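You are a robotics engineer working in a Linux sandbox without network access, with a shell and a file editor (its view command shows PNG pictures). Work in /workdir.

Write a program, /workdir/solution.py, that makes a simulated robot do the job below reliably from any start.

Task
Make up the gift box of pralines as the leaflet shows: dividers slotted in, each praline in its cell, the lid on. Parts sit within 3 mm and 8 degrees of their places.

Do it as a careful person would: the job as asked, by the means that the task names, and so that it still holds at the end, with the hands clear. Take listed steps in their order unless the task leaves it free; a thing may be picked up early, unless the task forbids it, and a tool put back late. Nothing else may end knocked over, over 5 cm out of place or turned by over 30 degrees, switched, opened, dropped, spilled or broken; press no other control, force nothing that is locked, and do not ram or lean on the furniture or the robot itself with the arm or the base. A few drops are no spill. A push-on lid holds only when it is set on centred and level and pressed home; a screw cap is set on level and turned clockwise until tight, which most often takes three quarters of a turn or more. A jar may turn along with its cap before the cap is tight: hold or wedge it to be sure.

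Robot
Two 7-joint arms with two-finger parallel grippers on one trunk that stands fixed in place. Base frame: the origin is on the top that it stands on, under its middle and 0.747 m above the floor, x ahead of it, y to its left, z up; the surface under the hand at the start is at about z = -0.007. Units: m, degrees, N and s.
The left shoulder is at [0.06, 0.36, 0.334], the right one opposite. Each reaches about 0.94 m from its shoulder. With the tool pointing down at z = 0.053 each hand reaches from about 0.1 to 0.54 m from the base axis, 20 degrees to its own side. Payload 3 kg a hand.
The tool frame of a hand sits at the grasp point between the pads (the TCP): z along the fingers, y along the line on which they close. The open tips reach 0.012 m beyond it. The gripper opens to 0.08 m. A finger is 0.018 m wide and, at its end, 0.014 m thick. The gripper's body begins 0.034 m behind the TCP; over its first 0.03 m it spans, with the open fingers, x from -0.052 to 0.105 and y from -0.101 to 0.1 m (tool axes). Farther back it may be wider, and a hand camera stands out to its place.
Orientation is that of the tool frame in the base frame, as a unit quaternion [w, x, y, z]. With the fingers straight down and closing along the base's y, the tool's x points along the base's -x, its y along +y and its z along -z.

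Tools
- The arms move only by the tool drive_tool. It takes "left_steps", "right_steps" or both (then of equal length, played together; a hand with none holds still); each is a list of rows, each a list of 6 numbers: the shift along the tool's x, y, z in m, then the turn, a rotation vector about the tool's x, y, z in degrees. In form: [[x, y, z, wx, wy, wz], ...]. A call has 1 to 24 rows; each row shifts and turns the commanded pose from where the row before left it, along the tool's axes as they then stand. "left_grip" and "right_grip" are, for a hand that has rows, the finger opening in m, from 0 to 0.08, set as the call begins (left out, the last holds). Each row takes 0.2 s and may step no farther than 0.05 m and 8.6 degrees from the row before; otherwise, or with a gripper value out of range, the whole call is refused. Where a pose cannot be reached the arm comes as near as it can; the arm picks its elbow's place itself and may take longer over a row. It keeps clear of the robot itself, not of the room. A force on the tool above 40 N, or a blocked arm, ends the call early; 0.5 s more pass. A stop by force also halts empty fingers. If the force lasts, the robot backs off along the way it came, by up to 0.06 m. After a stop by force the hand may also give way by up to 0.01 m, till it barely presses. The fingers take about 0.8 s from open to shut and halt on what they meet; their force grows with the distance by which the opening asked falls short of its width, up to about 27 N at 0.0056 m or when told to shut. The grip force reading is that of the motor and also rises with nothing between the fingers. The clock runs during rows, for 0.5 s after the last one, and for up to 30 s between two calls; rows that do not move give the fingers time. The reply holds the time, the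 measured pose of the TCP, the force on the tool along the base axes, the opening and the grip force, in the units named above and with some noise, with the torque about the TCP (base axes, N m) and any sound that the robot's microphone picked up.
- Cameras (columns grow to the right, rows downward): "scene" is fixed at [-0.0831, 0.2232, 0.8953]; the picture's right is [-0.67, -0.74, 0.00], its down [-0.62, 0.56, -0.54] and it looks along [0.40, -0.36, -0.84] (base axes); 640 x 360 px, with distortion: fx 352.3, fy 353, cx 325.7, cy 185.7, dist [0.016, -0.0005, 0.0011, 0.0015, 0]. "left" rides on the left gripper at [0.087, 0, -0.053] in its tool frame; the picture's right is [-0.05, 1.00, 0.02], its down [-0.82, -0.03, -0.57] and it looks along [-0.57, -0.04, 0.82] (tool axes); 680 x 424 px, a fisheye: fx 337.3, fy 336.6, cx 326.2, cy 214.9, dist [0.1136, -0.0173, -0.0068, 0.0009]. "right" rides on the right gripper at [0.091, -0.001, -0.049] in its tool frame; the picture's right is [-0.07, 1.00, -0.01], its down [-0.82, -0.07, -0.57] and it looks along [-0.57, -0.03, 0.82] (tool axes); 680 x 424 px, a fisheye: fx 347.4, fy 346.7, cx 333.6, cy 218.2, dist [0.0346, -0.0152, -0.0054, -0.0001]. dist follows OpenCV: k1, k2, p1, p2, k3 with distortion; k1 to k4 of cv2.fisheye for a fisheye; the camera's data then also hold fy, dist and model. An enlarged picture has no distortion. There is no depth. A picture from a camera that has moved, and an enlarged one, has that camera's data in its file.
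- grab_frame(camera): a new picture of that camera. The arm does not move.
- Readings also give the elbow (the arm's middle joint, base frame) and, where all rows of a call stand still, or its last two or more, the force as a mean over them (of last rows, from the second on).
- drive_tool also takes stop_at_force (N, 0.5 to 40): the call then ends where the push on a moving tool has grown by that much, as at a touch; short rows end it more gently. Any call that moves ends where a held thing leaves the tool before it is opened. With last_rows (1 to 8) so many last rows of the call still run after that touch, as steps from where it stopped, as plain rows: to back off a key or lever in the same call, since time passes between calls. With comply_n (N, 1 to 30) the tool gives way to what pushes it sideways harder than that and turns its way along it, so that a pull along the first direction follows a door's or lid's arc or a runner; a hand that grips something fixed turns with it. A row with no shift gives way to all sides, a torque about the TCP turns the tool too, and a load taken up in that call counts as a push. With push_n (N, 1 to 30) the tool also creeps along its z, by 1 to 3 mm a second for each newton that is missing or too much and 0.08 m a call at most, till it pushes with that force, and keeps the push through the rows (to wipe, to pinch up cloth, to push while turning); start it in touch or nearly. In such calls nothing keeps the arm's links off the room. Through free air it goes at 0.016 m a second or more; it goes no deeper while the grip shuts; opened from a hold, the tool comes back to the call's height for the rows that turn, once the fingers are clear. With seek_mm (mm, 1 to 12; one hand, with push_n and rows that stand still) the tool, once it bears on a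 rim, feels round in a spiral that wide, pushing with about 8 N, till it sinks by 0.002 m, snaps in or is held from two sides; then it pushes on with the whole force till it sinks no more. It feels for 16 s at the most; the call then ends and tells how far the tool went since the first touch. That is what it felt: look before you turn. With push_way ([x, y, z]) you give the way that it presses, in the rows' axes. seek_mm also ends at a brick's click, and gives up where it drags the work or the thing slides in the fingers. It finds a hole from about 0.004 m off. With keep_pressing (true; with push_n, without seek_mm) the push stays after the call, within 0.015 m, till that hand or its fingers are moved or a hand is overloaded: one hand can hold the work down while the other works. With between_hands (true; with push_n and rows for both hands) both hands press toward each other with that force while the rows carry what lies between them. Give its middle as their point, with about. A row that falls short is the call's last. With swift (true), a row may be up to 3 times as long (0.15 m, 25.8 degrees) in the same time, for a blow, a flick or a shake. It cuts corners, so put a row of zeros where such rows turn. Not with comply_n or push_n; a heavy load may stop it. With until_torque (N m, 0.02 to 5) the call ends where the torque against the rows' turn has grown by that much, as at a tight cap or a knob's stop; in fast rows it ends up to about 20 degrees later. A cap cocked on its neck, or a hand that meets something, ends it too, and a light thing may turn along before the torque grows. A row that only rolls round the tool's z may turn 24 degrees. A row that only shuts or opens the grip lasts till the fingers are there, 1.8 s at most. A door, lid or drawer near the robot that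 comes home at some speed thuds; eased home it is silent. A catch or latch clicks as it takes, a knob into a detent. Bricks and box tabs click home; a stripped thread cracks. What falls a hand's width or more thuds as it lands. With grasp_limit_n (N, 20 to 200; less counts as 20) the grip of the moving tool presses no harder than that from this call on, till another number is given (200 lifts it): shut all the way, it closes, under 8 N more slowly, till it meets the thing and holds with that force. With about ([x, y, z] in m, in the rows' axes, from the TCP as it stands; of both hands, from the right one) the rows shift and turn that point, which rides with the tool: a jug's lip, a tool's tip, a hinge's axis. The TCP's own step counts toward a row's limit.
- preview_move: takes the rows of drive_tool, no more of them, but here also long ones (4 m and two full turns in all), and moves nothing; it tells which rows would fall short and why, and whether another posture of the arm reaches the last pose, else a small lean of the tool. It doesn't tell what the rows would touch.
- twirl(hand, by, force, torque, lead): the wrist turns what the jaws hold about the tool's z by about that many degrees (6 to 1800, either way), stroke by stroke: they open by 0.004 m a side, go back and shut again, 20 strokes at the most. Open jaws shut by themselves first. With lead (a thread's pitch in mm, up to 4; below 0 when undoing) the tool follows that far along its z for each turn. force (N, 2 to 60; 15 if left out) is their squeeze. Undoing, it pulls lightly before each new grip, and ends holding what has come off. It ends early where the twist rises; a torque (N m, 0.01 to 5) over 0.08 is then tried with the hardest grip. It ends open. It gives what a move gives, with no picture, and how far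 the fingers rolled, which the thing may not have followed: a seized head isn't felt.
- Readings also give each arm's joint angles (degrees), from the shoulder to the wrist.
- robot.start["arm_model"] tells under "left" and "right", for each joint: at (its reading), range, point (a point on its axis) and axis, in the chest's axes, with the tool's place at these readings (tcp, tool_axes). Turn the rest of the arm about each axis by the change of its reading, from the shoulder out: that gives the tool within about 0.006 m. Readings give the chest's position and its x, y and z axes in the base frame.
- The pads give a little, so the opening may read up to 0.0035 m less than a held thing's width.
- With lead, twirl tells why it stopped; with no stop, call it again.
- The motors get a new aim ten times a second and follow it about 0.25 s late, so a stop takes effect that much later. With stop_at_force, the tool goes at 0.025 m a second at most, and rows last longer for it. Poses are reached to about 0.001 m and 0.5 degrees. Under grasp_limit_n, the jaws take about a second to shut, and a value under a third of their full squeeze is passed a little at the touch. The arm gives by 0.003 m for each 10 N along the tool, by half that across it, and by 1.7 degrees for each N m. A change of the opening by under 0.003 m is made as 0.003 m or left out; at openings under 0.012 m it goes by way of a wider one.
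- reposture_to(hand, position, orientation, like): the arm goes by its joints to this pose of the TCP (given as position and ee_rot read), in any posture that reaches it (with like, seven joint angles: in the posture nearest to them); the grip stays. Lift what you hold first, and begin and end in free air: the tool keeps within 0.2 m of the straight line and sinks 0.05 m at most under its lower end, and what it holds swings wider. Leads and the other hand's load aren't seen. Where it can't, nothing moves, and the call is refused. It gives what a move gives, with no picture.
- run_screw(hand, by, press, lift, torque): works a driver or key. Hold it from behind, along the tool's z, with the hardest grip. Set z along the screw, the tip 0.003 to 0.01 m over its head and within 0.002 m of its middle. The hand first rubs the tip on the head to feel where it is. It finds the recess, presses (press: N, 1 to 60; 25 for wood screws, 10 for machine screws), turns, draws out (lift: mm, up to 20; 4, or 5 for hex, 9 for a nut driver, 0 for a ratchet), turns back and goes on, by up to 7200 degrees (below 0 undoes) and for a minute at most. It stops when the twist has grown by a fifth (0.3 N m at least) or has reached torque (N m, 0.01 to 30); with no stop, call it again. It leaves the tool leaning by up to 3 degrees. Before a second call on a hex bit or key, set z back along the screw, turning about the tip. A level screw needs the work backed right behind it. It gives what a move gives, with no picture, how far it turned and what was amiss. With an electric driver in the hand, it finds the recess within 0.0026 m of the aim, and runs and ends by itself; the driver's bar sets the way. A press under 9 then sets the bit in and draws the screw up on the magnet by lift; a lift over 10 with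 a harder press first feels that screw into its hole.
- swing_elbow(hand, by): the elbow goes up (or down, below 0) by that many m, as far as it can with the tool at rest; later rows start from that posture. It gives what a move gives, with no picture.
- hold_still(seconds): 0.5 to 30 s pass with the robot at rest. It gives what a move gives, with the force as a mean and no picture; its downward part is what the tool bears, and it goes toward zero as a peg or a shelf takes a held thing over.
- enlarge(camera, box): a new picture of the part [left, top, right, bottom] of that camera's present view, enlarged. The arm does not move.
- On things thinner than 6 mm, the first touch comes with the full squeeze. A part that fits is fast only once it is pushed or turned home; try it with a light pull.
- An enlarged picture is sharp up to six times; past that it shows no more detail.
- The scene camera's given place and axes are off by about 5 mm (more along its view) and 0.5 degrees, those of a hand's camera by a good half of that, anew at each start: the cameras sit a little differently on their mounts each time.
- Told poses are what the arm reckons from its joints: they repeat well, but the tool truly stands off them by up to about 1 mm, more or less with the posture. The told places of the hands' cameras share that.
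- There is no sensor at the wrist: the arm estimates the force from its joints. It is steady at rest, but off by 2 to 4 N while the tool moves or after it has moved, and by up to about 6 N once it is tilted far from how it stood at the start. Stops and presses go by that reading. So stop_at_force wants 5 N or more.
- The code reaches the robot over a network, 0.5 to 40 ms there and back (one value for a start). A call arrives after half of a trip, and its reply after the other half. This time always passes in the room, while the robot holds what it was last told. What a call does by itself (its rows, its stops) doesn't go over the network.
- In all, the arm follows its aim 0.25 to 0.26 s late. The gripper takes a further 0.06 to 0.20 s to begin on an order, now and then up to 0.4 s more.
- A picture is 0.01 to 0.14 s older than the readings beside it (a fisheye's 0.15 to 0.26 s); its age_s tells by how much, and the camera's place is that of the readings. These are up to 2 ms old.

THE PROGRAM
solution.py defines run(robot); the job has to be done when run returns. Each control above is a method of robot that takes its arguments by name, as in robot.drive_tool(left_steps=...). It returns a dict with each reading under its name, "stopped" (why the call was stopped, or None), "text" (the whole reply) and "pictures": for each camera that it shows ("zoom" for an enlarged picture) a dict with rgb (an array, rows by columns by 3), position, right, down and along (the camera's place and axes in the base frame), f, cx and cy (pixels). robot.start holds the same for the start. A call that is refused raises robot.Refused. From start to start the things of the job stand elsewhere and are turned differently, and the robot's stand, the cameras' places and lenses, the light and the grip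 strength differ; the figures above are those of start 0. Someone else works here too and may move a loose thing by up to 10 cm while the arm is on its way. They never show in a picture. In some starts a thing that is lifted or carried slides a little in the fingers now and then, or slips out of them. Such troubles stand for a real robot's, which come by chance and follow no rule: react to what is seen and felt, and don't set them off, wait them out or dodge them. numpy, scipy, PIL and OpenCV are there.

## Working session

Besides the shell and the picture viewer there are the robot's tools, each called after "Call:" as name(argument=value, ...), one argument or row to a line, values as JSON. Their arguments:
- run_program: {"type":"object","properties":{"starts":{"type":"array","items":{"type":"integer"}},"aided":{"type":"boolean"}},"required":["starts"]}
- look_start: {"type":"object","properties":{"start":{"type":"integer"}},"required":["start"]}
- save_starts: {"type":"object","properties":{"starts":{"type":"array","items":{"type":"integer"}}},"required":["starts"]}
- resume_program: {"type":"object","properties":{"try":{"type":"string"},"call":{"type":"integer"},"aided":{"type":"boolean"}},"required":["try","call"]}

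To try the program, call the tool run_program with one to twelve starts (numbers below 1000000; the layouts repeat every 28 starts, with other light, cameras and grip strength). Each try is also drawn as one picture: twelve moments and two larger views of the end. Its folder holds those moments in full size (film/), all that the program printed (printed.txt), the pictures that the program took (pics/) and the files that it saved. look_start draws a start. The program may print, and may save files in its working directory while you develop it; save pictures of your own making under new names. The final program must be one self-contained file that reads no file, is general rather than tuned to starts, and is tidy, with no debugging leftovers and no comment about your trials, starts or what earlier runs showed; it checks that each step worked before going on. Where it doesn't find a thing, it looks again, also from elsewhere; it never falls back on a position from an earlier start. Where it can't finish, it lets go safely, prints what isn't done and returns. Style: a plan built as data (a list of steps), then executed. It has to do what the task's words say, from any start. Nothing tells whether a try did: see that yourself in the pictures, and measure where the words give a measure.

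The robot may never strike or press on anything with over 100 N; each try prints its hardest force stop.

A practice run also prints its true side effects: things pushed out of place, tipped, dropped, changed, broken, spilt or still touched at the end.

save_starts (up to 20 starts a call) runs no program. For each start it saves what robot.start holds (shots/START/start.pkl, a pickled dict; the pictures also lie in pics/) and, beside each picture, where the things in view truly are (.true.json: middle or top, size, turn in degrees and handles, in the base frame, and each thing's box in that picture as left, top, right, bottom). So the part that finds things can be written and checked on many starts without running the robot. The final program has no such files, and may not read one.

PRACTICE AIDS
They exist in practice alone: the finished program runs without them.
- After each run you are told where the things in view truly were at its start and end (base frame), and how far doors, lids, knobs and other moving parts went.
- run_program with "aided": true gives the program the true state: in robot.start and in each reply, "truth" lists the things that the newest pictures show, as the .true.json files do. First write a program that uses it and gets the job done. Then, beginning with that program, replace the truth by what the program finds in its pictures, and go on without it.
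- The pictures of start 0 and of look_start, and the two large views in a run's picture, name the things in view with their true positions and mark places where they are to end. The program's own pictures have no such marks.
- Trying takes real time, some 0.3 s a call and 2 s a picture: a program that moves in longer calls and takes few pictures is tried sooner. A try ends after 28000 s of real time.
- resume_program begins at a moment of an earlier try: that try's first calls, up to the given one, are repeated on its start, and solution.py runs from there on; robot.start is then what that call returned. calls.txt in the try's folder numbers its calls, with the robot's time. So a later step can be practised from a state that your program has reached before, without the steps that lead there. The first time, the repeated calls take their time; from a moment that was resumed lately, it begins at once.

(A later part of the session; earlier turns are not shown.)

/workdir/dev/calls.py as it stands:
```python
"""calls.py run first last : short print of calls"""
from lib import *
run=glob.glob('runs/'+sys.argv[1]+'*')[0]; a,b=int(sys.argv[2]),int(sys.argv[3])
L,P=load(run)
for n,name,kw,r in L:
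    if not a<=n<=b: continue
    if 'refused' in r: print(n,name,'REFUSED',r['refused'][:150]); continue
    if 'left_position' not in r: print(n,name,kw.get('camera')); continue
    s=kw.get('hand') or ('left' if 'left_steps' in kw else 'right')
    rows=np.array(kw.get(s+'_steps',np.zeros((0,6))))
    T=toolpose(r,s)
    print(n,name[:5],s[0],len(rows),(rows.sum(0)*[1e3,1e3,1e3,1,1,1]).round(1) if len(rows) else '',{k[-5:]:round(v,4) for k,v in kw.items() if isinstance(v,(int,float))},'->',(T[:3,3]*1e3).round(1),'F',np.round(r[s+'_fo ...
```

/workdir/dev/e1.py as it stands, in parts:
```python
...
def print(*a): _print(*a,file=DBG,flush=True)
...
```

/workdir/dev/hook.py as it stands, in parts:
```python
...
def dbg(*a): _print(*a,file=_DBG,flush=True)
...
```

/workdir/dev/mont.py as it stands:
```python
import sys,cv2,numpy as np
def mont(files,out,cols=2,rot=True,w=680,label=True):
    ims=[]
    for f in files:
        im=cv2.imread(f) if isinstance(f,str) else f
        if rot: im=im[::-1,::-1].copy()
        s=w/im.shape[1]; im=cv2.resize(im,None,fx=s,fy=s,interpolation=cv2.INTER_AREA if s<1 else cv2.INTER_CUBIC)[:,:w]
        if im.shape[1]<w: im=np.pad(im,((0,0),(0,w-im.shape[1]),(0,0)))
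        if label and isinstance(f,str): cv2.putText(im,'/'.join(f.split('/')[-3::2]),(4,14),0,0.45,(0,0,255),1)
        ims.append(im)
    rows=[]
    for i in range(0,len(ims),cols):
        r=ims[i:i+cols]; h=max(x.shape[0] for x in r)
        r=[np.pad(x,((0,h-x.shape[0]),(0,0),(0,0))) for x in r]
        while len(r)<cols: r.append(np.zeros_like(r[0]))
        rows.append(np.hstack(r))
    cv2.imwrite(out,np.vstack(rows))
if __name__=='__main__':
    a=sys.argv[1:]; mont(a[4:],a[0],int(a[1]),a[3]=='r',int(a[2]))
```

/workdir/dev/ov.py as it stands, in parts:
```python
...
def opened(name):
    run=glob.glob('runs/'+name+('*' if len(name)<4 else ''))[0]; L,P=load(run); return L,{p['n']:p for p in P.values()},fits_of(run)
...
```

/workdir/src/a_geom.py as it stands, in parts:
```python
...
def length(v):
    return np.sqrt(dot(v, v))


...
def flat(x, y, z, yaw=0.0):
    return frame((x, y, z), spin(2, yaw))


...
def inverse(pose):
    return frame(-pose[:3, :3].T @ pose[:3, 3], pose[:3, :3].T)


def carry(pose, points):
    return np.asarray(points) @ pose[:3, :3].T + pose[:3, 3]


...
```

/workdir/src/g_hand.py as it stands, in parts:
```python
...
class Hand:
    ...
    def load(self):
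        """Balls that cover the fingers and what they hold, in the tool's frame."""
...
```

Call:
run_program(
  starts=[87,61,69,74,60,66,84,90,43,50,49,51],
  aided=true,
)

```text
start 87: the program ran to its end; ended at 700 s after 571 calls; force stops 0; side effects: none; picture: runs/042_start87/film.png
truly, at the start (base frame, m): long praline box middle [0.264, -0.167, 0.002], turned 92.0 degrees; long gold divider middle [0.227, 0.182, 0.008], turned -73.0 degrees; short gold divider middle [0.156, 0.161, 0.008], turned -73.0 degrees; short gold divider middle [0.167, 0.123, 0.008], turned -73.0 degrees; short gold divider middle [0.179, 0.085, 0.008], turned -73.0 degrees; dark praline middle [0.438, -0.534, 0.01], turned 77.0 degrees; white praline middle [0.381, -0.411, 0.01], turned 16.0 degrees; cherry praline middle [0.374, -0.509, 0.01], turned 168.0 degrees; pistachio praline middle [0.323, -0.445, 0.01], turned -180.0 degrees; milk praline middle [0.432, -0.376, 0.01], turned 89.0 degrees; orange praline middle [0.388, -0.368, 0.01], turned -101.0 degrees; dark praline middle [0.394, -0.558, 0.01], turned -66.0 degrees; white praline middle [0.459, -0.456, 0.01], turned -95.0 degrees; cherry praline middle [0.338, -0.382, 0.01], turned 134.0 degrees; pistachio praline middle [0.292, -0.387, 0.01], turned -111.0 degrees; milk praline middle [0.482, -0.493, 0.01], turned 109.0 degrees
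truly, at the end (base frame, m): long praline box middle [0.259, -0.169, 0.002], turned 92.0 degrees; blue box lid middle [0.26, -0.169, 0.025], turned -88.0 degrees; divider rack middle [0.187, 0.13, -0.001], turned -74.0 degrees; steel praline tray middle [0.396, -0.445, -0.003], turned -55.0 degrees; praline box leaflet middle [0.601, -0.163, 0.117], turned -84.0 degrees

start 61: the program ran to its end; ended at 695 s after 579 calls; force stops 0; side effects: none; picture: runs/042_start61/film.png
truly, at the start (base frame, m): long praline box middle [0.308, -0.118, 0.003], turned -137.0 degrees; long gold divider middle [0.233, 0.187, 0.009], turned -57.0 degrees; short gold divider middle [0.126, 0.213, 0.008], turned -57.0 degrees; short gold divider middle [0.148, 0.179, 0.008], turned -57.0 degrees; short gold divider middle [0.17, 0.146, 0.008], turned -57.0 degrees; short gold divider middle [0.192, 0.113, 0.008], turned -57.0 degrees; short gold divider middle [0.214, 0.079, 0.008], turned -57.0 degrees; dark praline middle [0.33, -0.42, 0.011], turned 135.0 degrees; white praline middle [0.418, -0.506, 0.011], turned 94.0 degrees; cherry praline middle [0.427, -0.37, 0.011], turned 163.0 degrees; pistachio praline middle [0.394, -0.296, 0.011], turned -20.0 degrees; milk praline middle [0.363, -0.5, 0.011], turned -117.0 degrees; orange praline middle [0.482, -0.361, 0.011], turned 34.0 degrees; dark praline middle [0.46, -0.307, 0.011], turned -51.0 degrees; white praline middle [0.469, -0.469, 0.011], turned -34.0 degrees; cherry praline middle [0.402, -0.413, 0.011], turned 53.0 degrees
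truly, at the end (base frame, m): long praline box middle [0.309, -0.121, 0.003], turned -136.0 degrees; blue box lid middle [0.309, -0.122, 0.026], turned 44.0 degrees; divider rack middle [0.21, 0.123, 0.0], turned -57.0 degrees; praline box leaflet middle [0.639, -0.159, 0.121], turned -77.0 degrees; steel praline tray middle [0.412, -0.403, -0.003], turned -87.0 degrees

start 69: the program ran to its end; ended at 561 s after 483 calls; force stops 0; side effects: none; picture: runs/042_start69/film.png
truly, at the start (base frame, m): long praline box middle [0.218, 0.16, 0.007], turned -48.0 degrees; long gold divider middle [0.465, 0.434, 0.012], turned -100.0 degrees; short gold divider middle [0.41, 0.519, 0.012], turned -100.0 degrees; short gold divider middle [0.403, 0.483, 0.012], turned -100.0 degrees; short gold divider middle [0.397, 0.446, 0.012], turned -100.0 degrees; short gold divider middle [0.39, 0.41, 0.012], turned -100.0 degrees; short gold divider middle [0.384, 0.374, 0.012], turned -100.0 degrees; dark praline middle [0.174, -0.203, 0.015], turned -36.0 degrees; white praline middle [0.063, -0.163, 0.015], turned 123.0 degrees; cherry praline middle [0.147, -0.238, 0.015], turned -123.0 degrees; pistachio praline middle [0.238, -0.074, 0.015], turned -16.0 degrees; milk praline middle [0.105, -0.166, 0.015], turned -7.0 degrees; orange praline middle [0.084, -0.086, 0.015], turned -137.0 degrees; dark praline middle [0.14, -0.127, 0.015], turned -38.0 degrees; white praline middle [0.167, -0.075, 0.015], turned -155.0 degrees; cherry praline middle [0.049, -0.214, 0.015], turned 20.0 degrees
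truly, at the end (base frame, m): long praline box middle [0.252, 0.124, 0.007], turned -48.0 degrees; long gold divider middle [0.252, 0.124, 0.009], turned 132.0 degrees; short gold divider middle [0.303, 0.066, 0.009], turned 132.0 degrees; short gold divider middle [0.278, 0.095, 0.009], turned 132.0 degrees; short gold divider middle [0.251, 0.124, 0.009], turned 132.0 degrees; short gold divider middle [0.226, 0.153, 0.009], turned 132.0 degrees; short gold divider middle [0.2, 0.182, 0.009], turned 132.0 degrees; white praline middle [0.063, -0.163, 0.015], turned 123.0 degrees; cherry praline middle [0.147, -0.238, 0.015], turned -123.0 degrees; pistachio praline middle [0.238, -0.074, 0.015], turned -16.0 degrees; milk praline middle [0.105, -0.166, 0.015], turned -7.0 degrees; orange praline middle [0.084, -0.086, 0.015], turned -137.0 degrees; dark praline middle [0.14, -0.127, 0.015], turned -38.0 degrees; white praline middle [0.167, -0.075, 0.015], turned -155.0 degrees; cherry praline middle [0.049, -0.214, 0.015], turned 20.0 degrees; pistachio praline middle [0.091, -0.209, 0.015], turned -25.0 degrees

start 74: the program ran to its end; ended at 747 s after 614 calls; force stops 0; side effects: none; picture: runs/042_start74/film.png
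truly, at the start (base frame, m): long praline box middle [0.181, -0.101, 0.001], turned -2.0 degrees; long gold divider middle [0.23, 0.172, 0.007], turned -88.0 degrees; short gold divider middle [0.154, 0.248, 0.007], turned -88.0 degrees; short gold divider middle [0.155, 0.209, 0.007], turned -88.0 degrees; short gold divider middle [0.157, 0.17, 0.007], turned -88.0 degrees; short gold divider middle [0.158, 0.131, 0.007], turned -88.0 degrees; short gold divider middle [0.16, 0.092, 0.007], turned -88.0 degrees; dark praline middle [0.403, -0.231, 0.009], turned 1.0 degrees; white praline middle [0.331, -0.294, 0.009], turned -51.0 degrees; cherry praline middle [0.444, -0.403, 0.009], turned 36.0 degrees; pistachio praline middle [0.35, -0.231, 0.009], turned -126.0 degrees; milk praline middle [0.465, -0.364, 0.009], turned 1.0 degrees; orange praline middle [0.372, -0.311, 0.009], turned -172.0 degrees; dark praline middle [0.451, -0.317, 0.009], turned 6.0 degrees; white praline middle [0.333, -0.348, 0.009], turned 3.0 degrees; cherry praline middle [0.414, -0.351, 0.009], turned 138.0 degrees
truly, at the end (base frame, m): long praline box middle [0.208, -0.103, 0.001], turned -3.0 degrees; blue box lid middle [0.209, -0.103, 0.024], turned 177.0 degrees; steel praline tray middle [0.396, -0.331, -0.004], turned -91.0 degrees; praline box leaflet middle [0.633, -0.228, 0.118], turned -86.0 degrees; divider rack middle [0.176, 0.171, -0.001], turned -88.0 degrees

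start 60: the program ran to its end; ended at 806 s after 640 calls; force stops 1, the hardest at 40 N; side effects: none; picture: runs/042_start60/film.png
truly, at the start (base frame, m): long praline box middle [0.279, 0.125, 0.008], turned -122.0 degrees; long gold divider middle [0.309, 0.434, 0.014], turned -87.0 degrees; short gold divider middle [0.231, 0.509, 0.014], turned -87.0 degrees; short gold divider middle [0.233, 0.47, 0.014], turned -87.0 degrees; short gold divider middle [0.235, 0.43, 0.014], turned -87.0 degrees; short gold divider middle [0.237, 0.391, 0.014], turned -87.0 degrees; short gold divider middle [0.239, 0.351, 0.014], turned -87.0 degrees; dark praline middle [0.311, -0.113, 0.017], turned -60.0 degrees; white praline middle [0.149, -0.143, 0.017], turned -121.0 degrees; cherry praline middle [0.219, -0.154, 0.017], turned 118.0 degrees; pistachio praline middle [0.282, -0.228, 0.017], turned 172.0 degrees; milk praline middle [0.185, -0.25, 0.017], turned -67.0 degrees; orange praline middle [0.272, -0.174, 0.017], turned 15.0 degrees; dark praline middle [0.195, -0.192, 0.017], turned 65.0 degrees; white praline middle [0.138, -0.26, 0.017], turned -72.0 degrees; cherry praline middle [0.237, -0.298, 0.017], turned 141.0 degrees
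truly, at the end (base frame, m): long praline box middle [0.279, 0.127, 0.008], turned -122.0 degrees; long gold divider middle [0.279, 0.127, 0.01], turned 58.0 degrees; short gold divider middle [0.235, 0.057, 0.01], turned -122.0 degrees; short gold divider middle [0.323, 0.198, 0.01], turned -122.0 degrees; short gold divider middle [0.257, 0.092, 0.01], turned -122.0 degrees; short gold divider middle [0.301, 0.162, 0.01], turned -122.0 degrees; short gold divider middle [0.279, 0.128, 0.01], turned -122.0 degrees; blue box lid middle [0.279, 0.128, 0.031], turned -122.0 degrees; divider rack middle [0.255, 0.431, 0.006], turned -87.0 degrees; steel praline tray middle [0.236, -0.167, 0.004], turned -104.0 degrees; praline box leaflet middle [0.579, -0.105, 0.13], turned -90.0 degrees

start 66: the program ran to its end; ended at 738 s after 606 calls; force stops 0; side effects: none; picture: runs/042_start66/film.png
truly, at the start (base frame, m): long praline box middle [0.268, 0.12, -0.001], turned -74.0 degrees; long gold divider middle [0.311, 0.505, 0.005], turned -67.0 degrees; short gold divider middle [0.218, 0.547, 0.005], turned -67.0 degrees; short gold divider middle [0.233, 0.512, 0.005], turned -67.0 degrees; short gold divider middle [0.247, 0.478, 0.005], turned -67.0 degrees; short gold divider middle [0.261, 0.444, 0.005], turned -67.0 degrees; short gold divider middle [0.275, 0.409, 0.005], turned -67.0 degrees; dark praline middle [0.286, -0.161, 0.008], turned -15.0 degrees; white praline middle [0.308, -0.102, 0.008], turned -54.0 degrees; cherry praline middle [0.213, -0.189, 0.008], turned -82.0 degrees; pistachio praline middle [0.245, -0.271, 0.008], turned -128.0 degrees; milk praline middle [0.249, -0.141, 0.008], turned -166.0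 degrees; orange praline middle [0.166, -0.147, 0.008], turned -70.0 degrees; dark praline middle [0.172, -0.065, 0.008], turned -155.0 degrees; white praline middle [0.24, -0.088, 0.008], turned -120.0 degrees; cherry praline middle [0.149, -0.251, 0.008], turned 171.0 degrees
truly, at the end (base frame, m): long praline box middle [0.267, 0.117, -0.001], turned -74.0 degrees; blue box lid middle [0.267, 0.118, 0.021], turned -74.0 degrees; steel praline tray middle [0.233, -0.166, -0.005], turned -101.0 degrees; divider rack middle [0.264, 0.485, -0.003], turned -67.0 degrees; praline box leaflet middle [0.626, -0.091, 0.132], turned -100.0 degrees

start 84: the program ran to its end; ended at 763 s after 624 calls; force stops 0; side effects: none; picture: runs/042_start84/film.png
truly, at the start (base frame, m): long praline box middle [0.217, -0.178, 0.001], turned -150.0 degrees; long gold divider middle [0.267, 0.132, 0.007], turned -82.0 degrees; short gold divider middle [0.183, 0.201, 0.007], turned -82.0 degrees; short gold divider middle [0.188, 0.161, 0.007], turned -82.0 degrees; short gold divider middle [0.194, 0.122, 0.007], turned -82.0 degrees; short gold divider middle [0.199, 0.083, 0.007], turned -82.0 degrees; short gold divider middle [0.205, 0.044, 0.007], turned -82.0 degrees; dark praline middle [0.41, -0.453, 0.01], turned -1.0 degrees; white praline middle [0.374, -0.546, 0.01], turned 64.0 degrees; cherry praline middle [0.411, -0.496, 0.01], turned 139.0 degrees; pistachio praline middle [0.469, -0.386, 0.01], turned -80.0 degrees; milk praline middle [0.348, -0.377, 0.01], turned -45.0 degrees; orange praline middle [0.396, -0.41, 0.01], turned 72.0 degrees; dark praline middle [0.492, -0.492, 0.01], turned -128.0 degrees; white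 praline middle [0.457, -0.45, 0.01], turned 145.0 degrees; cherry praline middle [0.359, -0.493, 0.01], turned 165.0 degrees
truly, at the end (base frame, m): long praline box middle [0.254, -0.161, 0.001], turned -150.0 degrees; blue box lid middle [0.253, -0.161, 0.025], turned -150.0 degrees; divider rack middle [0.214, 0.125, -0.001], turned -82.0 degrees; steel praline tray middle [0.419, -0.476, -0.003], turned -91.0 degrees

start 90: the program ran to its end; ended at 879 s after 690 calls; force stops 0; side effects: none; picture: runs/042_start90/film.png
truly, at the start (base frame, m): long praline box middle [0.209, -0.135, 0.0], turned 39.0 degrees; long gold divider middle [0.282, 0.173, 0.006], turned -69.0 degrees; short gold divider middle [0.187, 0.22, 0.006], turned -69.0 degrees; short gold divider middle [0.201, 0.184, 0.006], turned -69.0 degrees; short gold divider middle [0.214, 0.148, 0.006], turned -69.0 degrees; short gold divider middle [0.228, 0.111, 0.006], turned -69.0 degrees; short gold divider middle [0.242, 0.075, 0.006], turned -69.0 degrees; dark praline middle [0.219, -0.328, 0.008], turned -5.0 degrees; white praline middle [0.216, -0.488, 0.008], turned -84.0 degrees; cherry praline middle [0.273, -0.407, 0.008], turned 158.0 degrees; pistachio praline middle [0.335, -0.492, 0.008], turned 21.0 degrees; milk praline middle [0.32, -0.296, 0.008], turned -148.0 degrees; orange praline middle [0.293, -0.474, 0.008], turned -157.0 degrees; dark praline middle [0.347, -0.369, 0.008], turned -5.0 degrees; white praline middle [0.221, -0.428, 0.008], turned 143.0 degrees; cherry praline middle [0.221, -0.373, 0.008], turned 149.0 degrees
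truly, at the end (base frame, m): long praline box middle [0.235, -0.123, 0.0], turned 39.0 degrees; long gold divider middle [0.235, -0.123, 0.002], turned 38.0 degrees; short gold divider middle [0.204, -0.148, 0.002], turned 38.0 degrees; short gold divider middle [0.299, -0.072, 0.002], turned -141.0 degrees; short gold divider middle [0.171, -0.173, 0.002], turned -142.0 degrees; dark praline middle [0.167, -0.202, 0.009], turned -61.0 degrees; milk praline middle [0.175, -0.145, 0.009], turned -164.0 degrees; pistachio praline middle [0.207, -0.12, 0.009], turned -161.0 degrees; milk praline middle [0.296, -0.1, 0.009], turned -43.0 degrees; blue box lid middle [0.235, -0.124, 0.023], turned -141.0 degrees; divider rack middle [0.239, 0.133, -0.002], turned -66.0 degrees; steel praline tray middle [0.286, -0.399, -0.005], turned -85.0 degrees

start 43: the program ran to its end; ended at 779 s after 611 calls; force stops 0; side effects: none; picture: runs/042_start43/film.png
truly, at the start (base frame, m): long praline box middle [0.272, 0.216, -0.001], turned 161.0 degrees; long gold divider middle [0.293, 0.467, 0.005], turned -108.0 degrees; short gold divider middle [0.249, 0.562, 0.005], turned -108.0 degrees; short gold divider middle [0.237, 0.526, 0.005], turned -108.0 degrees; short gold divider middle [0.225, 0.489, 0.005], turned -108.0 degrees; short gold divider middle [0.213, 0.453, 0.005], turned -108.0 degrees; short gold divider middle [0.201, 0.417, 0.005], turned -108.0 degrees; dark praline middle [0.278, -0.087, 0.008], turned 27.0 degrees; white praline middle [0.141, -0.114, 0.008], turned -44.0 degrees; cherry praline middle [0.256, -0.158, 0.008], turned -123.0 degrees; pistachio praline middle [0.175, -0.035, 0.008], turned 108.0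 degrees; milk praline middle [0.214, -0.042, 0.008], turned -6.0 degrees; orange praline middle [0.151, -0.22, 0.008], turned -119.0 degrees; dark praline middle [0.202, -0.162, 0.008], turned 73.0 degrees; white praline middle [0.222, -0.204, 0.008], turned -136.0 degrees; cherry praline middle [0.283, -0.026, 0.008], turned -65.0 degrees
truly, at the end (base frame, m): long praline box middle [0.313, 0.208, -0.001], turned 161.0 degrees; blue box lid middle [0.313, 0.207, 0.021], turned 161.0 degrees; praline box leaflet middle [0.57, -0.025, 0.12], turned -89.0 degrees; steel praline tray middle [0.223, -0.134, -0.005], turned -90.0 degrees; divider rack middle [0.243, 0.483, -0.003], turned -108.0 degrees

start 50: the program ran to its end; ended at 816 s after 651 calls; force stops 0; side effects: none; picture: runs/042_start50/film.png
truly, at the start (base frame, m): long praline box middle [0.249, -0.193, 0.005], turned -124.0 degrees; long gold divider middle [0.244, 0.128, 0.011], turned -97.0 degrees; short gold divider middle [0.183, 0.21, 0.011], turned -97.0 degrees; short gold divider middle [0.179, 0.173, 0.011], turned -97.0 degrees; short gold divider middle [0.175, 0.136, 0.011], turned -97.0 degrees; short gold divider middle [0.171, 0.099, 0.011], turned -97.0 degrees; short gold divider middle [0.166, 0.062, 0.011], turned -97.0 degrees; dark praline middle [0.242, -0.441, 0.013], turned -45.0 degrees; white praline middle [0.266, -0.537, 0.013], turned -126.0 degrees; cherry praline middle [0.332, -0.505, 0.013], turned -161.0 degrees; pistachio praline middle [0.21, -0.574, 0.013], turned 15.0 degrees; milk praline middle [0.342, -0.561, 0.013], turned -138.0 degrees; orange praline middle [0.294, -0.416, 0.013], turned -146.0 degrees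; dark praline middle [0.206, -0.485, 0.013], turned 22.0 degrees; white praline middle [0.252, -0.597, 0.013], turned -145.0 degrees; cherry praline middle [0.301, -0.564, 0.013], turned -107.0 degrees
truly, at the end (base frame, m): long praline box middle [0.263, -0.173, 0.005], turned -124.0 degrees; blue box lid middle [0.263, -0.173, 0.027], turned 56.0 degrees; divider rack middle [0.193, 0.135, 0.003], turned -97.0 degrees; steel praline tray middle [0.265, -0.513, 0.001], turned -63.0 degrees; praline box leaflet middle [0.584, -0.276, 0.13], turned -107.0 degrees

start 49: the program ran to its end; ended at 697 s after 570 calls; force stops 0; side effects: none; picture: runs/042_start49/film.png
truly, at the start (base frame, m): long praline box middle [0.282, -0.099, 0.001], turned 20.0 degrees; long gold divider middle [0.286, 0.205, 0.007], turned -59.0 degrees; short gold divider middle [0.181, 0.234, 0.007], turned -59.0 degrees; short gold divider middle [0.202, 0.2, 0.007], turned -59.0 degrees; short gold divider middle [0.222, 0.166, 0.007], turned -59.0 degrees; short gold divider middle [0.243, 0.132, 0.007], turned -59.0 degrees; short gold divider middle [0.263, 0.098, 0.007], turned -59.0 degrees; dark praline middle [0.276, -0.381, 0.009], turned -111.0 degrees; white praline middle [0.298, -0.426, 0.009], turned 142.0 degrees; cherry praline middle [0.216, -0.396, 0.009], turned -72.0 degrees; pistachio praline middle [0.356, -0.403, 0.009], turned -139.0 degrees; milk praline middle [0.216, -0.324, 0.009], turned -58.0 degrees; orange praline middle [0.246, -0.443, 0.009], turned 98.0 degrees; dark praline middle [0.361, -0.46, 0.009], turned 52.0 degrees; white praline middle [0.259, -0.306, 0.009], turned -78.0 degrees; cherry praline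 middle [0.26, -0.486, 0.009], turned -56.0 degrees
truly, at the end (base frame, m): long praline box middle [0.284, -0.1, 0.001], turned 20.0 degrees; blue box lid middle [0.283, -0.1, 0.024], turned 19.0 degrees; divider rack middle [0.258, 0.143, -0.002], turned -56.0 degrees; steel praline tray middle [0.3, -0.391, -0.004], turned -66.0 degrees

start 51: the program ran to its end; ended at 619 s after 540 calls; force stops 0; side effects: none; picture: runs/042_start51/film.png
truly, at the start (base frame, m): long praline box middle [0.359, -0.111, 0.006], turned 58.0 degrees; long gold divider middle [0.271, 0.193, 0.012], turned -61.0 degrees; short gold divider middle [0.169, 0.227, 0.012], turned -61.0 degrees; short gold divider middle [0.188, 0.193, 0.012], turned -61.0 degrees; short gold divider middle [0.206, 0.158, 0.012], turned -61.0 degrees; short gold divider middle [0.225, 0.123, 0.012], turned -61.0 degrees; short gold divider middle [0.244, 0.089, 0.012], turned -61.0 degrees; dark praline middle [0.406, -0.477, 0.014], turned 43.0 degrees; white praline middle [0.527, -0.355, 0.014], turned 21.0 degrees; cherry praline middle [0.406, -0.327, 0.014], turned 71.0 degrees; pistachio praline middle [0.512, -0.289, 0.014], turned 84.0 degrees; milk praline middle [0.47, -0.287, 0.014], turned -56.0 degrees; orange praline middle [0.461, -0.329, 0.014], turned 115.0 degrees; dark praline middle [0.431, -0.273, 0.014], turned 111.0 degrees; white praline middle [0.53, -0.465, 0.014], turned -52.0 degrees; cherry praline middle [0.451, -0.387, 0.014], turned -136.0 degrees
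truly, at the end (base frame, m): long praline box middle [0.355, -0.109, 0.006], turned 58.0 degrees; blue box lid middle [0.356, -0.108, 0.029], turned 58.0 degrees; divider rack middle [0.244, 0.132, 0.004], turned -62.0 degrees; praline box leaflet middle [0.672, -0.183, 0.141], turned -75.0 degrees; steel praline tray middle [0.465, -0.375, 0.001], turned -93.0 degrees
```

```bash
cd /workdir; python dev/judge.py 042 | cut -c1-220 | head -c 3000; for d in runs/042*; do echo "== $d"; grep -E '^PRINT' $d/dbg.txt | cut -c7-150 | head -n 10; done | head -c 4500
```

```text
042_start43 scale 1.007 ['1.0041'] lo1.0 sh0.8 sh0.3 sh0.9 sh0.1 sh1.0 wh0.8 wh1.5 da0.8 da1.5 pi0.6 pi0.6 ch0.8 ch0.6 or:NONE or0.7 mi0.5 mi:NONE li1.0z-0
042_start49 scale 1.045 ['1.0468'] lo0.0 sh0.7 sh0.8 sh0.8 sh0.4 sh0.0 wh0.2 wh0.2 da1.8 da1.0 pi0.5 pi15.9z51 ch0.9 ch1.3 or:NONE or1.2 mi:NONE mi0.2 li1.0z0
042_start50 scale 0.980 ['0.9776'] lo0.0 sh0.2 sh0.2 sh1.2 sh0.5 sh0.0 wh1.0 wh2.4 da1.3 da0.9 pi:NONE pi0.8 ch1.2 ch0.4 or:NONE or0.3 mi:NONE mi0.2 li0.0z1
042_start51 scale 1.038 ['1.0385'] lo0.0 sh0.4 sh0.4 sh0.2 sh0.2 sh0.0 wh0.9 wh1.8 da1.6 da1.9 pi0.7 pi0.7 ch0.8 ch0.6 or1.1 or:NONE mi0.5 mi0.5 li1.4z0
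042_start60 scale 1.045 ['1.0422'] lo0.0 sh0.3 sh1.0 sh0.5 sh0.5 sh1.0 wh0.6 wh0.9 da0.8 da0.4 pi0.7 pi:NONE ch1.6 ch0.4 or0.5 or:NONE mi0.1 mi:NONE li1.0z0
042_start61 scale 1.049 ['1.0485'] lo0.0 sh0.7 sh0.7 sh0.2 sh0.8 sh0.0 wh0.9 wh1.1 da0.1 da0.1 pi:NONE pi0.6 ch1.6 ch0.8 or:NONE or0.2 mi0.4 mi:NONE li1.0z0
042_start66 scale 0.976 ['0.9739'] lo0.0 sh0.5 sh0.5 sh0.5 sh0.6 sh0.0 wh1.3 wh0.9 da0.8 da0.9 pi:NONE pi1.3 ch1.2 ch1.0 or0.9 or:NONE mi:NONE mi0.8 li1.0z1
042_start69 scale 0.972 ['0.9709'] lo0.0 sh0.2 sh1.1 sh0.1 sh0.1 sh1.0 wh:NONE wh:NONE da:NONE da:NONE pi:NONE pi:NONE ch:NONE ch:NONE or:NONE or:NONE mi:NONE mi:NONE li:NONE
042_start74 scale 1.026 ['1.0273'] lo0.0 sh0.3 sh1.1 sh0.1 sh0.1 sh0.0 wh0.5 wh0.9 da0.5 da0.5 pi:NONE pi0.8 ch0.6 ch0.7 or0.9 or:NONE mi:NONE mi0.9 li1.0z1
042_start84 scale 1.041 ['1.0425'] lo0.0 sh0.7 sh0.4 sh0.8 sh0.2 sh0.0 wh0.8 wh0.4 da0.3 da0.3 pi:NONE pi0.8 ch1.5 ch1.6 or0.4 or:NONE mi:NONE mi0.6 li1.0z1
042_start87 scale 1.041 ['1.0390'] lo1.0 sh0.3 sh1.9 sh0.8 sh1.5 sh1.0 wh2.0 wh0.7 da1.5 da0.6 pi0.5 pi1.0 ch0.5 ch0.5 or1.8 or:NONE mi0.7 mi1.4 li1.0z0
042_start90 scale 1.018 ['1.0194'] lo0.0 sh1.4 sh0.7 sh0.9 sh0.7 sh0.0 wh0.8 wh0.7 da1.1 da1.9 pi0.6 pi1.1 ch0.4 ch1.1 or:NONE or1.1 mi0.7 mi0.8 li1.0z0
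== runs/042_start43
#452 Setback with the orange: the orange is not where it was.
== runs/042_start49
== runs/042_start50
#166 Setback with the short divider: the short divider did not go down into its place.
#283 Setback with the white: stopped (right hand): the held thing left the tool; the commanded pose is now the measured one.
#526 Setback with the milk: stopped in row 1 (right hand): the held thing left the tool; the commanded pose is now the measured one.
== runs/042_start51
#504 Setback with the lid: the lid is not where it was.
== runs/042_start60
#207 Setback with the short divider: the short divider does not sit in its place.
== runs/042_start61
== runs/042_start66
#355 Setback with the pistachio: the pistachio is not where it was.
== runs/042_start69
#74 Setback with the long divider: the long divider did not go down into its place.
#92 Setback with the long divider: the long divider did not go down into its place.
#302 Setback with the short divider: the short divider does not sit in its place.
#331 Setback with the short divider: the fingers met something over the short divider.
#357 Setback with the short divider: the fingers met something over the short divider.
#374 Setback with the short divider: no hand reaches both a short divider and its place.
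#398 Setback with the short divider: the fingers missed the short divider.
#421 Setback with the short divider: the fingers missed the short divider.
#448 Setback with the short divider: the short divider lay askew between the fingers.
#475 Setback with the short divider: the fingers missed the short divider.
== runs/042_start74
== runs/042_start84
== runs/042_start87
== runs/042_start90
#106 Setback with the long divider: the long divider does not sit in its place.
#507 Setback with the cherry: stopped (right hand): the held thing left the tool; the commanded pose is now the measured one.
```

```bash
cd /workdir; cat > dev/d.sh <<'E'
# d.sh run a b : dbg lines in a call range
awk -v a=$2 -v b=$3 '{match($0,/#[0-9]+/); n=substr($0,RSTART+1,RLENGTH-1)+0; if(n>=a&&n<=b) print}' /workdir/runs/$1/dbg.txt | sed 's/  */ /g' | cut -c1-${4:-130}
E
sh dev/d.sh 042_start69 285 335 | head -c 3500
```

```text
#287 make_room cpu 44
 #288 see_held [ -0.6 0.1 -0.2 -176.7 -0.2 -34.3] score 0.74 share 0.61
 #288 see_held [ -0.8 -0.1 2.1 -175.6 -0.1 -39.6] score 0.83 share 0.57
#289 place short divider cpu 44
#291 put_in cpu 44
 #292 see_held [ -0.6 -0.3 -0.3 -176.6 0.2 -34.4] score 0.53 share 0.61
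 #292 see_held [ -1.6 -0.6 2.2 -174.4 0.4 -44.3] score 0.71 share 0.60
 #292 see_box p [255.9 128.5 -0.9] yaw 132.02 tilt [ 0.37 -0.04] s 0.9709 score 0.80 share 0.88
 #294 see_held [ -1.7 -0.6 2.3 -174.3 0.4 -44.5] score 0.67 share 0.60
 #294 see_held [ -2. -0.7 3. -173.7 0.4 -46.8] score 0.69 share 0.60
 #294 see_box p [256.3 128.4 -1. ] yaw 132.03 tilt [ 0.37 -0.07] s 0.9709 score 0.80 share 0.84
#299 check short divider cpu 44
 #302 see_box p [255.6 128.9 -0.4] yaw 132.11 tilt [-0.17 -0.17] s 0.9709 score 0.67 share 0.63
 #302 check [-0. -2.5 0. -0.2 -0. 1.1] score 0.70 share 0.82
!! #302 check: the short divider does not sit in its place
PRINT #302 Setback with the short divider: the short divider does not sit in its place.
#303 recover short divider cpu 45
#306 find_stray short divider cpu 45
 #317 find_stray p [292.2 146.4 14. ] yaw 132.06 tilt [10.43 9.6 ] s 0.9709 score 0.70 share 0.79
 #317 find_stray p [294. 148.2 11.6] yaw 132.20 tilt [37.42 34.09] s 0.9709 score 0.50 share 0.84
 #317 find_stray p [290.6 145.4 9.4] yaw 131.84 tilt [19.27 16.81] s 0.9709 score 0.30 share 0.46
 #317 find_stray p [289.3 149.6 10.1] yaw 131.67 tilt [ 0.48 -0.32] s 0.9709 score 0.65 share 0.70
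#318 pick short divider cpu 47
#318 choose short divider cpu 47
 #328 see_part p [292.8 143.9 7.7] yaw 132.46 tilt [10.46 9.62] s 0.9709 score 0.67 share 0.92
 #330 see_part p [296.7 140.2 7.2] yaw 131.32 tilt [10.46 9.6 ] s 0.9709 score 0.63 share 0.55
!! #331 pick: the fingers met something over the short divider
PRINT #331 Setback with the short divider: the fingers met something over the short divider.
#332 recover short divider cpu 50
#335 find_stray short divider cpu 50
```

```bash
cd /workdir; cat > dev/tr.py <<'E'
"""tr.py run word calls..: true places in the true box's frame"""
from lib import *
L,P=load('runs/'+sys.argv[1])
for n in map(int,sys.argv[3:]):
    tr=L[n][3].get('truth') or []; b=[t for t in tr if 'long praline box' in t['name']]
    if not b: print(n,'no box',[(t['name'],t['centre'],t['yaw'],t.get('tilt')) for t in tr if sys.argv[2] in t['name']]); continue
    b=b[0]; B=flat(*b['centre'],b['yaw']); print(n,'box',b['centre'],b['yaw'],' '.join('%s y%d t%d'%((carry(inverse(B),t['centre'])*1e3).round(1).tolist(),(t['yaw']-b['yaw']+45)%90-45,t.get('tilt',0)) for t in tr if sys.argv[2] in t['name']))
E
python dev/tr.py 042_start69 short 294 302 | head -c 900; python dev/calls.py 042_start69 293 299 | cut -c1-150; python dev/ov.py 042_start69 2 620 100 40 580 340 288 292 294 302
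```

```text
294 box [0.256, 0.128, 0.007] -48.0 [77.9, -0.2, 2.0] y0 t0 [38.9, -0.1, 2.0] y0 t0 [-0.0, 0.0, 30.0] y0 t1 [-38.2, -0.6, 2.0] y1 t0 [-77.8, -1.2, 2.0] y0 t0
302 box [0.256, 0.127, 0.007] -48.0 [77.2, 0.5, 2.0] y0 t0 [38.9, -0.1, 2.0] y0 t0 [0.5, 3.6, 9.0] y0 t8 [-38.9, 0.1, 2.0] y1 t0 [-77.9, 0.2, 2.0] y0 t0
293 drive l 3 [-3.9  0.2 16.4  0.1 -0.7  0.4] {} -> [242.7 115.6  48.8] F [-4. -1. -2.] o 0.0025  
294 grab_frame left
295 drive l 14 [-2.6  0.4 12.3  0.   2.4  0. ] {'force': 7} -> [244.4 117.   37.4] F [-0. -0.  0.] o 0.0025  
296 drive l 14 [-8.5  0.  11.5  0.   4.7  0. ] {'force': 7} -> [243.8 115.5  25.6] F [-3.  0. -1.] o 0.0025 stopped in row 14 (left hand): the force o
297 drive l 1 [0. 0. 0. 0. 0. 0.] {'_grip': 0.0125} -> [243.7 115.5  25.5] F [-3.  0. -2.] o 0.0125  
298 drive l 6 [ 21.7  -0.1 -39.4   0.    0.    0. ] {} -> [243.3 115.6  70.4] F [-3. -0. -0.] o 0.0125  
299 repos l 0  {} -> [314.3  30.5 134.3] F [-4. -0. -2.] o 0.0125  
```

View /workdir/v/a.png

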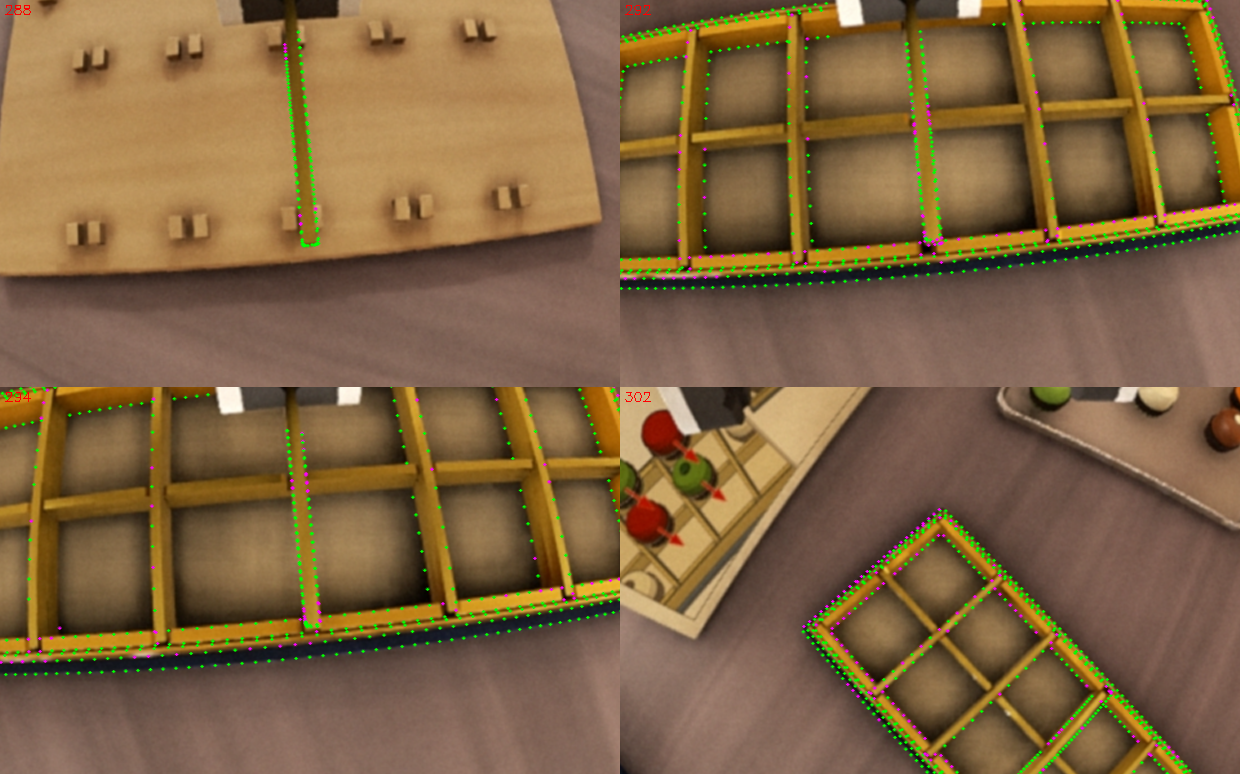

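```bash
cd /workdir; cat dev/hook.py | head -c 2600; cat > dev/t_inh.py <<'E'
"""true place of the held divider in the tool frame at each see_held, against the estimate"""
from ov import *
for run in sorted(glob.glob('runs/'+sys.argv[1]+'*')):
    L,B,F=opened(run[5:]); print(run); 
    if len(sys.argv)>2: print([type(x).__name__ for x in F[0]], F[30][:2]); break
E
python dev/t_inh.py 042 1
```

```text
# ======== dev hooks
import pickle, time, traceback
_DBG=open('dbg.txt','w')
_print=print
def dbg(*a): _print(*a,file=_DBG,flush=True)
def _ps(f): return 'p %s yaw %.2f tilt %s s %.4f score %.2f share %.2f'%((f.pose[:3,3]*1000).round(1),yaw_of(f.pose),np.degrees(f.pose[:2,2]).round(2),f.scale,f.score,f.share)
np.set_printoptions(suppress=True,linewidth=200,precision=4)
_track,_L=track,[None]
def _marks(shot,shape,f,screens=()):
    pc=shape(carry(inverse(f.pose),shot.eye)/f.scale); pc=pc[shot.sees(carry(f.pose,pc[:,:3]*f.scale),screens)]
    if len(pc)<8: return None
    _,st,of=Trace(shot,pc,lambda p,m=0: carry(f.pose,p*f.scale)).profiles()
    return carry(f.pose,pc[:,:3]*f.scale),(st*np.exp(-.5*(of/1.2)**2)).max(1)
def track(shots,shape,pose,scale,slack,screens=()):
    import sys
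    f=_track(shots,shape,pose,scale,slack,screens); fr=sys._getframe(1); shot=shots[-1]
    while fr.f_code.co_name in ('<genexpr>','<listcomp>','best_of','<lambda>','track_fallen'): fr=fr.f_back
    who=fr.f_code.co_name
    if not who.startswith('find_') or who in('find_box','find_stray'):
        dbg('   #%d'%(_L[0]._n-1),who,_ps(f) if who not in('see_held','check') else '%s score %.2f share %.2f'%((step_of(inverse(shot.tool if who=='see_held' else pose)@f.pose)*[1e3,1e3,1e3,1,1,1]).round(1),f.score,f.share))
        with open('fits.pkl','ab') as o: pickle.dump((_L[0]._n-1,who,pose,scale,slack,tuple(f),shot.camera,shot.tool,shot.opening,_marks(shot,shape,f,screens)),o)
    return f
def _wrap(cls,name):
    old=getattr(cls,name)
    def new(self,*a,**k):
        dbg('#%d %s %s'%(_L[0]._n,name,' '.join(x.name for x in a if isinstance(x,(Item,Part)))),'cpu %.0f'%time.process_time())
        try: r=old(self,*a,**k)
        except Setback as e:
            dbg('!! #%d %s: %s'%(_L[0]._n-1,name,e)); raise
        if name=='survey': dbg('scale %.4f table %.4f'%(self.scale,self.table),'leaflet',_ps(self.leaflet),[p.name[:2] for p in self.loose])
        if name=='find_pralines': dbg('    #%d'%_L[0]._n,_D[0])
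        if name=='make_room' and apart(r,a[1])[0]>.001: dbg('!! shifted %.3f'%apart(r,a[1])[0])
        if name=='choose': dbg('   ',r[1].side,r[0].pose[:3,3],'lean %.0f'%np.degrees(np.arcsin(r[2][2,0])),r[3].round())
        return r
    setattr(cls,name,new)
for _n in ('survey','pick','place','check','put_in','choose','recover','find_box','find_dividers','find_lid','find_pralines','right_divider','right_praline','hand_over','find_stray','set_down','make_room','draw_tray','look_over','take_fallen'):
    if hasattr(Job,_n): _wrap(Job,_n)
_run=globals().get('run')
def run(robruns/042_start43
['int', 'str', 'ndarray', 'float', 'list', 'tuple', 'ndarray', 'ndarray', 'float', 'tuple'] (34, 'sight_pralines')
```

```bash
cd /workdir; cat > dev/t_inh.py <<'E'
"""true place of the held part in the tool frame at each see_held, where it changed since the lift"""
from ov import *
for run in sorted(sum((glob.glob('runs/'+a+'*') for a in sys.argv[1:]),[])):
    L,B,F=opened(run[5:]); first=None; out=''
    picks=[(int(l.split()[0][1:]),l.split()[2]) for l in open(run+'/dbg.txt') if l[0]=='#' and l.split()[1]=='pick']
    for (a,nm),(b,_) in zip(picks,picks[1:]+[(1e9,0)]):
        rows=[]
        for n in sorted({e[0] for e in F if e[1]=='see_held' and a<=e[0]<b}):
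            es=[e for e in F if e[0]==n and e[1]=='see_held']; T=es[0][7]
            c=[t for t in L[n][3].get('truth') or [] if nm in t['name'] and 'praline box' not in t['name'] and abs(carry(inverse(T),t['centre'])[1])<.005 and length(T[:3,3]-t['centre'])<.1]
            if not c: continue
            t=min(c,key=lambda t:length(T[:3,3]-t['centre'])); pit=lambda P:np.degrees(np.arcsin(P[2,0]))
            rows.append((n,carry(inverse(T),t['centre'])[[0,2]]*1e3,t.get('tilt',0),pit(es[0][2]),[(pit(e[5][0]),e[5][2]) for e in es]))
        if rows and (max(length(r[1]-rows[0][1]) for r in rows)>1.6 or any(abs(abs(r[3])-r[2])>2 for r in rows)):
            print(run[5:],nm,' | '.join('#%d %s t%d pr%.0f'%(r[0],r[1].round(1).tolist(),r[2],r[3])+''.join(' %.0f/%.2f'%f for f in r[4]) for r in rows[:4]))
E
python dev/t_inh.py 042 037 | head -c 6000
```

```text
037_start31 short #88 [15.9, 18.1] t0 pr0 -0/0.69 -3/0.76 | #92 [14.8, 18.5] t0 pr-0 -0/0.72 -6/0.83 | #94 [14.2, 18.6] t7 pr-7 -7/0.70 -12/0.74
037_start32 long #57 [-83.3, 9.1] t0 pr0 -0/0.78 -2/0.90 | #63 [-83.4, 15.8] t4 pr-0 -0/0.80 1/0.87 | #65 [-82.9, 15.2] t0 pr-4 -4/0.82 -2/0.89
037_start33 pistachio #558 [-58.7, 59.0] t0 pr-0 0/0.75 | #560 [-61.0, 33.5] t0 pr0 -0/0.71 | #563 [-60.6, 56.4] t0 pr-0 0/0.74 | #565 [-59.6, 32.7] t0 pr-0 -0/0.74
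037_start33 pistachio #627 [-60.6, 56.8] t0 pr0 -0/0.71 | #629 [-60.1, 32.7] t0 pr-0 -0/0.75 | #632 [-60.3, 56.1] t0 pr0 -0/0.72 | #634 [-59.7, 31.2] t0 pr-0 -0/0.76
037_start33 pistachio #694 [-60.8, 57.8] t0 pr0 0/0.72 | #696 [-59.9, 33.5] t0 pr0 -0/0.72 | #699 [-59.5, 56.8] t0 pr-0 -0/0.74 | #701 [-59.3, 33.7] t0 pr0 -0/0.72
037_start38 cherry #484 [0.6, 11.7] t0 pr5 4/0.66 | #487 [0.4, 11.9] t4 pr-0 -1/0.69 | #489 [0.4, 12.4] t4 pr0 -0/0.75
037_start41 short #210 [12.1, 20.2] t0 pr0 -0/0.93 -1/0.95 | #217 [13.6, 21.0] t0 pr0 0/0.82 0/0.82 | #219 [13.4, 21.4] t7 pr-7 -7/0.82 -8/0.83
037_start46 short #205 [-18.6, 10.6] t0 pr-0 -0/0.52 -3/0.58 | #208 [-18.8, 10.0] t0 pr-0 -0/0.46 -4/0.59 | #210 [-18.9, 10.8] t3 pr-7 -7/0.61 -7/0.59 | #214 [-19.4, 9.4] t3 pr0 0/0.53 -0/0.54
042_start49 short #84 [18.8, 9.2] t0 pr0 -0/0.65 -3/0.80 | #89 [18.8, 9.0] t3 pr0 0/0.43 3/0.52 | #91 [18.8, 9.4] t4 pr-7 -6/0.45 -5/0.54
042_start69 short #288 [12.5, 17.0] t0 pr0 -0/0.74 -4/0.83 | #292 [13.4, 17.5] t0 pr-0 -0/0.53 -7/0.71 | #294 [12.1, 17.2] t1 pr-7 -7/0.67 -9/0.69
042_start74 short #113 [16.2, 14.2] t0 pr0 0/0.67 -3/0.78 | #119 [17.8, 15.2] t0 pr-0 -0/0.50 -8/0.54 | #121 [17.2, 14.6] t7 pr-7 -7/0.50 -9/0.48
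042_start84 short #102 [12.4, 18.6] t0 pr-0 -0/0.67 -4/0.72 | #106 [12.7, 18.9] t0 pr0 -0/0.64 -4/0.79 | #108 [12.0, 18.1] t3 pr-7 -7/0.73 -7/0.76
042_start84 short #159 [17.5, 8.0] t0 pr-0 -0/0.64 -1/0.66 | #166 [19.1, 8.7] t0 pr-0 -0/0.52 -1/0.53 | #168 [19.2, 8.7] t6 pr-7 -7/0.48 -8/0.50
042_start84 short #220 [13.3, 19.7] t0 pr-0 -0/0.66 -3/0.73 | #226 [15.1, 19.6] t0 pr-0 -0/0.60 -5/0.74 | #228 [15.3, 19.5] t2 pr-7 -7/0.64 -10/0.70
042_start87 long #62 [-83.4, 9.0] t0 pr0 -0/0.85 -1/0.90 | #70 [-84.5, 16.3] t4 pr0 0/0.65 5/0.70 | #72 [-84.0, 16.4] t0 pr-3 -3/0.75 -1/0.79
042_start87 pistachio #339 [-2.1, 14.0] t0 pr0 0/0.79 | #344 [45.7, 71.0] t0 pr0 -0/0.78 | #346 [51.4, 46.6] t0 pr0 -0/0.77
042_start90 long #84 [-80.8, 10.3] t0 pr0 0/0.79 -1/0.85 | #89 [-81.7, 10.5] t0 pr-0 0/0.72 -3/0.75 | #91 [-82.4, 10.2] t4 pr-4 -4/0.71 -6/0.74 | #94 [-83.2, 9.7] t2 pr1 0/0.59 -4/0.68
042_start90 long #134 [-62.2, 7.6] t3 pr0 -0/0.61 -5/0.77 | #137 [-62.5, 7.1] t2 pr0 0/0.70 -0/0.70 | #139 [-61.9, 7.8] t1 pr-3 -3/0.74 -4/0.75
042_start90 short #261 [15.7, 14.7] t0 pr-0 -0/0.78 -3/0.83 | #266 [16.7, 14.6] t0 pr0 0/0.74 -5/0.86 | #268 [16.2, 14.3] t2 pr-7 -7/0.78 -7/0.80
```

```bash
cd /workdir; sh dev/d.sh 042_start69 50 66 110 | head -c 1700; python dev/calls.py 042_start69 56 75 | grep drive | cut -c1-125; python dev/tr.py 042_start69 "long gold" 61 63 66 68 | head -c 900
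```

```text
 #51 see_part p [413.4 443.6 -1.9] yaw -100.36 tilt [-0.2 0.11] s 0.9709 score 0.63 share 0.83
 #53 see_part p [410.9 440. -3.9] yaw -100.41 tilt [0.29 0.2 ] s 0.9709 score 0.56 share 0.72
 #57 see_held [ 0.3 -0.5 0.4 -179.3 -0.7 15.5] score 0.72 share 0.41
 #57 see_held [ -0.3 -0.5 0.9 -179.3 -0.6 14.5] score 0.73 share 0.43
#58 place long divider cpu 16
#60 put_in cpu 16
 #61 see_held [ 0.3 -0.7 0.4 -179.3 0.1 15.6] score 0.76 share 0.43
 #61 see_held [ 0.4 -0.7 1. -179.2 0. 16.6] score 0.78 share 0.43
 #61 see_box p [218.9 159.9 -1.1] yaw 132.13 tilt [ 0.05 -0.11] s 0.9709 score 0.89 share 0.68
 #63 see_held [ 0.3 -0.5 0.5 -179.3 -0.4 15.5] score 0.71 share 0.43
 #63 see_held [ 0.4 -0.5 0.6 -179.2 -0.4 15.8] score 0.72 share 0.45
 #63 see_box p [218.9 160.1 -1.4] yaw 132.11 tilt [-0. -0.08] s 0.9709 score 0.85 share 0.60
#65 put_in cpu 16
 #66 see_held [ 0.4 -0.5 0.6 -179.3 -0.3 15.6] score 0.71 share 0.43
 #66 see_held [ 0.4 -0.5 0.9 -179.2 -0.3 16.1] score 0.72 share 0.45
 #66 see_box p [221.3 157.3 -1.1] yaw 132.12 tilt [ 0.03 -0.08] s 0.9709 score 0.87 share 0.68
56 drive l 6 [ -7.8   0.  -44.3   0.    0.    0. ] {} -> [473.6 488.8  65.8] F [-1. -1.  1.] o 0.0024  
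60 drive l 2 [ 0.9 -2.3 -0.4  0.   0.  -0. ] {} -> [257.7 117.   66. ] F [-2. -0. -1.] o 0.0024  
62 drive l 4 [ 5.4  0.3 23.6  0.2 -3.7  0.8] {} -> [257.9 117.   42.3] F [-1. -2.  0.] o 0.0024  
64 drive l 22 [ 6.1 -0.3 22.2 -0.1  3.6 -0.3] {'force': 7} -> [259.7 115.1  28.2] F [-3. -0.  1.] o 0.0024 stopped in row 18 
65 drive l 5 [ -8.5   1.5 -35.9  -0.1   0.1   0.2] {} -> [257.2 115.8  65.1] F [-2. -1. -1.] o 0.0024  
67 drive l 4 [ 7.1  0.2 21.8  0.1 -3.6  0.1] {} -> [257.6 113.3  41.9] F [-3.  1. -1.] o 0.0024  
69 drive l 21 [ 5.6  0.8 22.2  0.   3.5 -0.1] {'force': 7} -> [257.3 113.2  32.4] F [-2. -0.  0.] o 0.0024 stopped in row 8 (
70 drive l 5 [ -4.7  -2.5 -32.7   0.1   3.3  -0.4] {} -> [260.1 113.4  64.8] F [-2.  1. -2.] o 0.0024  
72 drive l 4 [ 4.6 -0.5 22.8  0.1 -3.5  0. ] {} -> [260.8 113.3  41.7] F [-2. -1. -2.] o 0.0024  
74 drive l 22 [ 5.6  0.2 22.3  0.   3.5  0.1] {'force': 7} -> [262.3 111.7  31.5] F [-3.  0. -1.] o 0.0024 stopped in row 13 
61 box [0.218, 0.16, 0.007] -48.0 [2.9, -1.3, 51.0] y1 t0
63 box [0.218, 0.16, 0.007] -48.0 [2.1, 0.8, 31.0] y0 t3
66 box [0.221, 0.158, 0.007] -48.0 [-0.6, -2.2, 50.0] y0 t0
68 box [0.221, 0.158, 0.007] -48.0 [1.6, -2.8, 30.0] y0 t3
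```

```bash
cd /workdir; python dev/ov.py 042_start69 2 640 0 0 680 424 51 53 57 63
```

```text
(no output)
```

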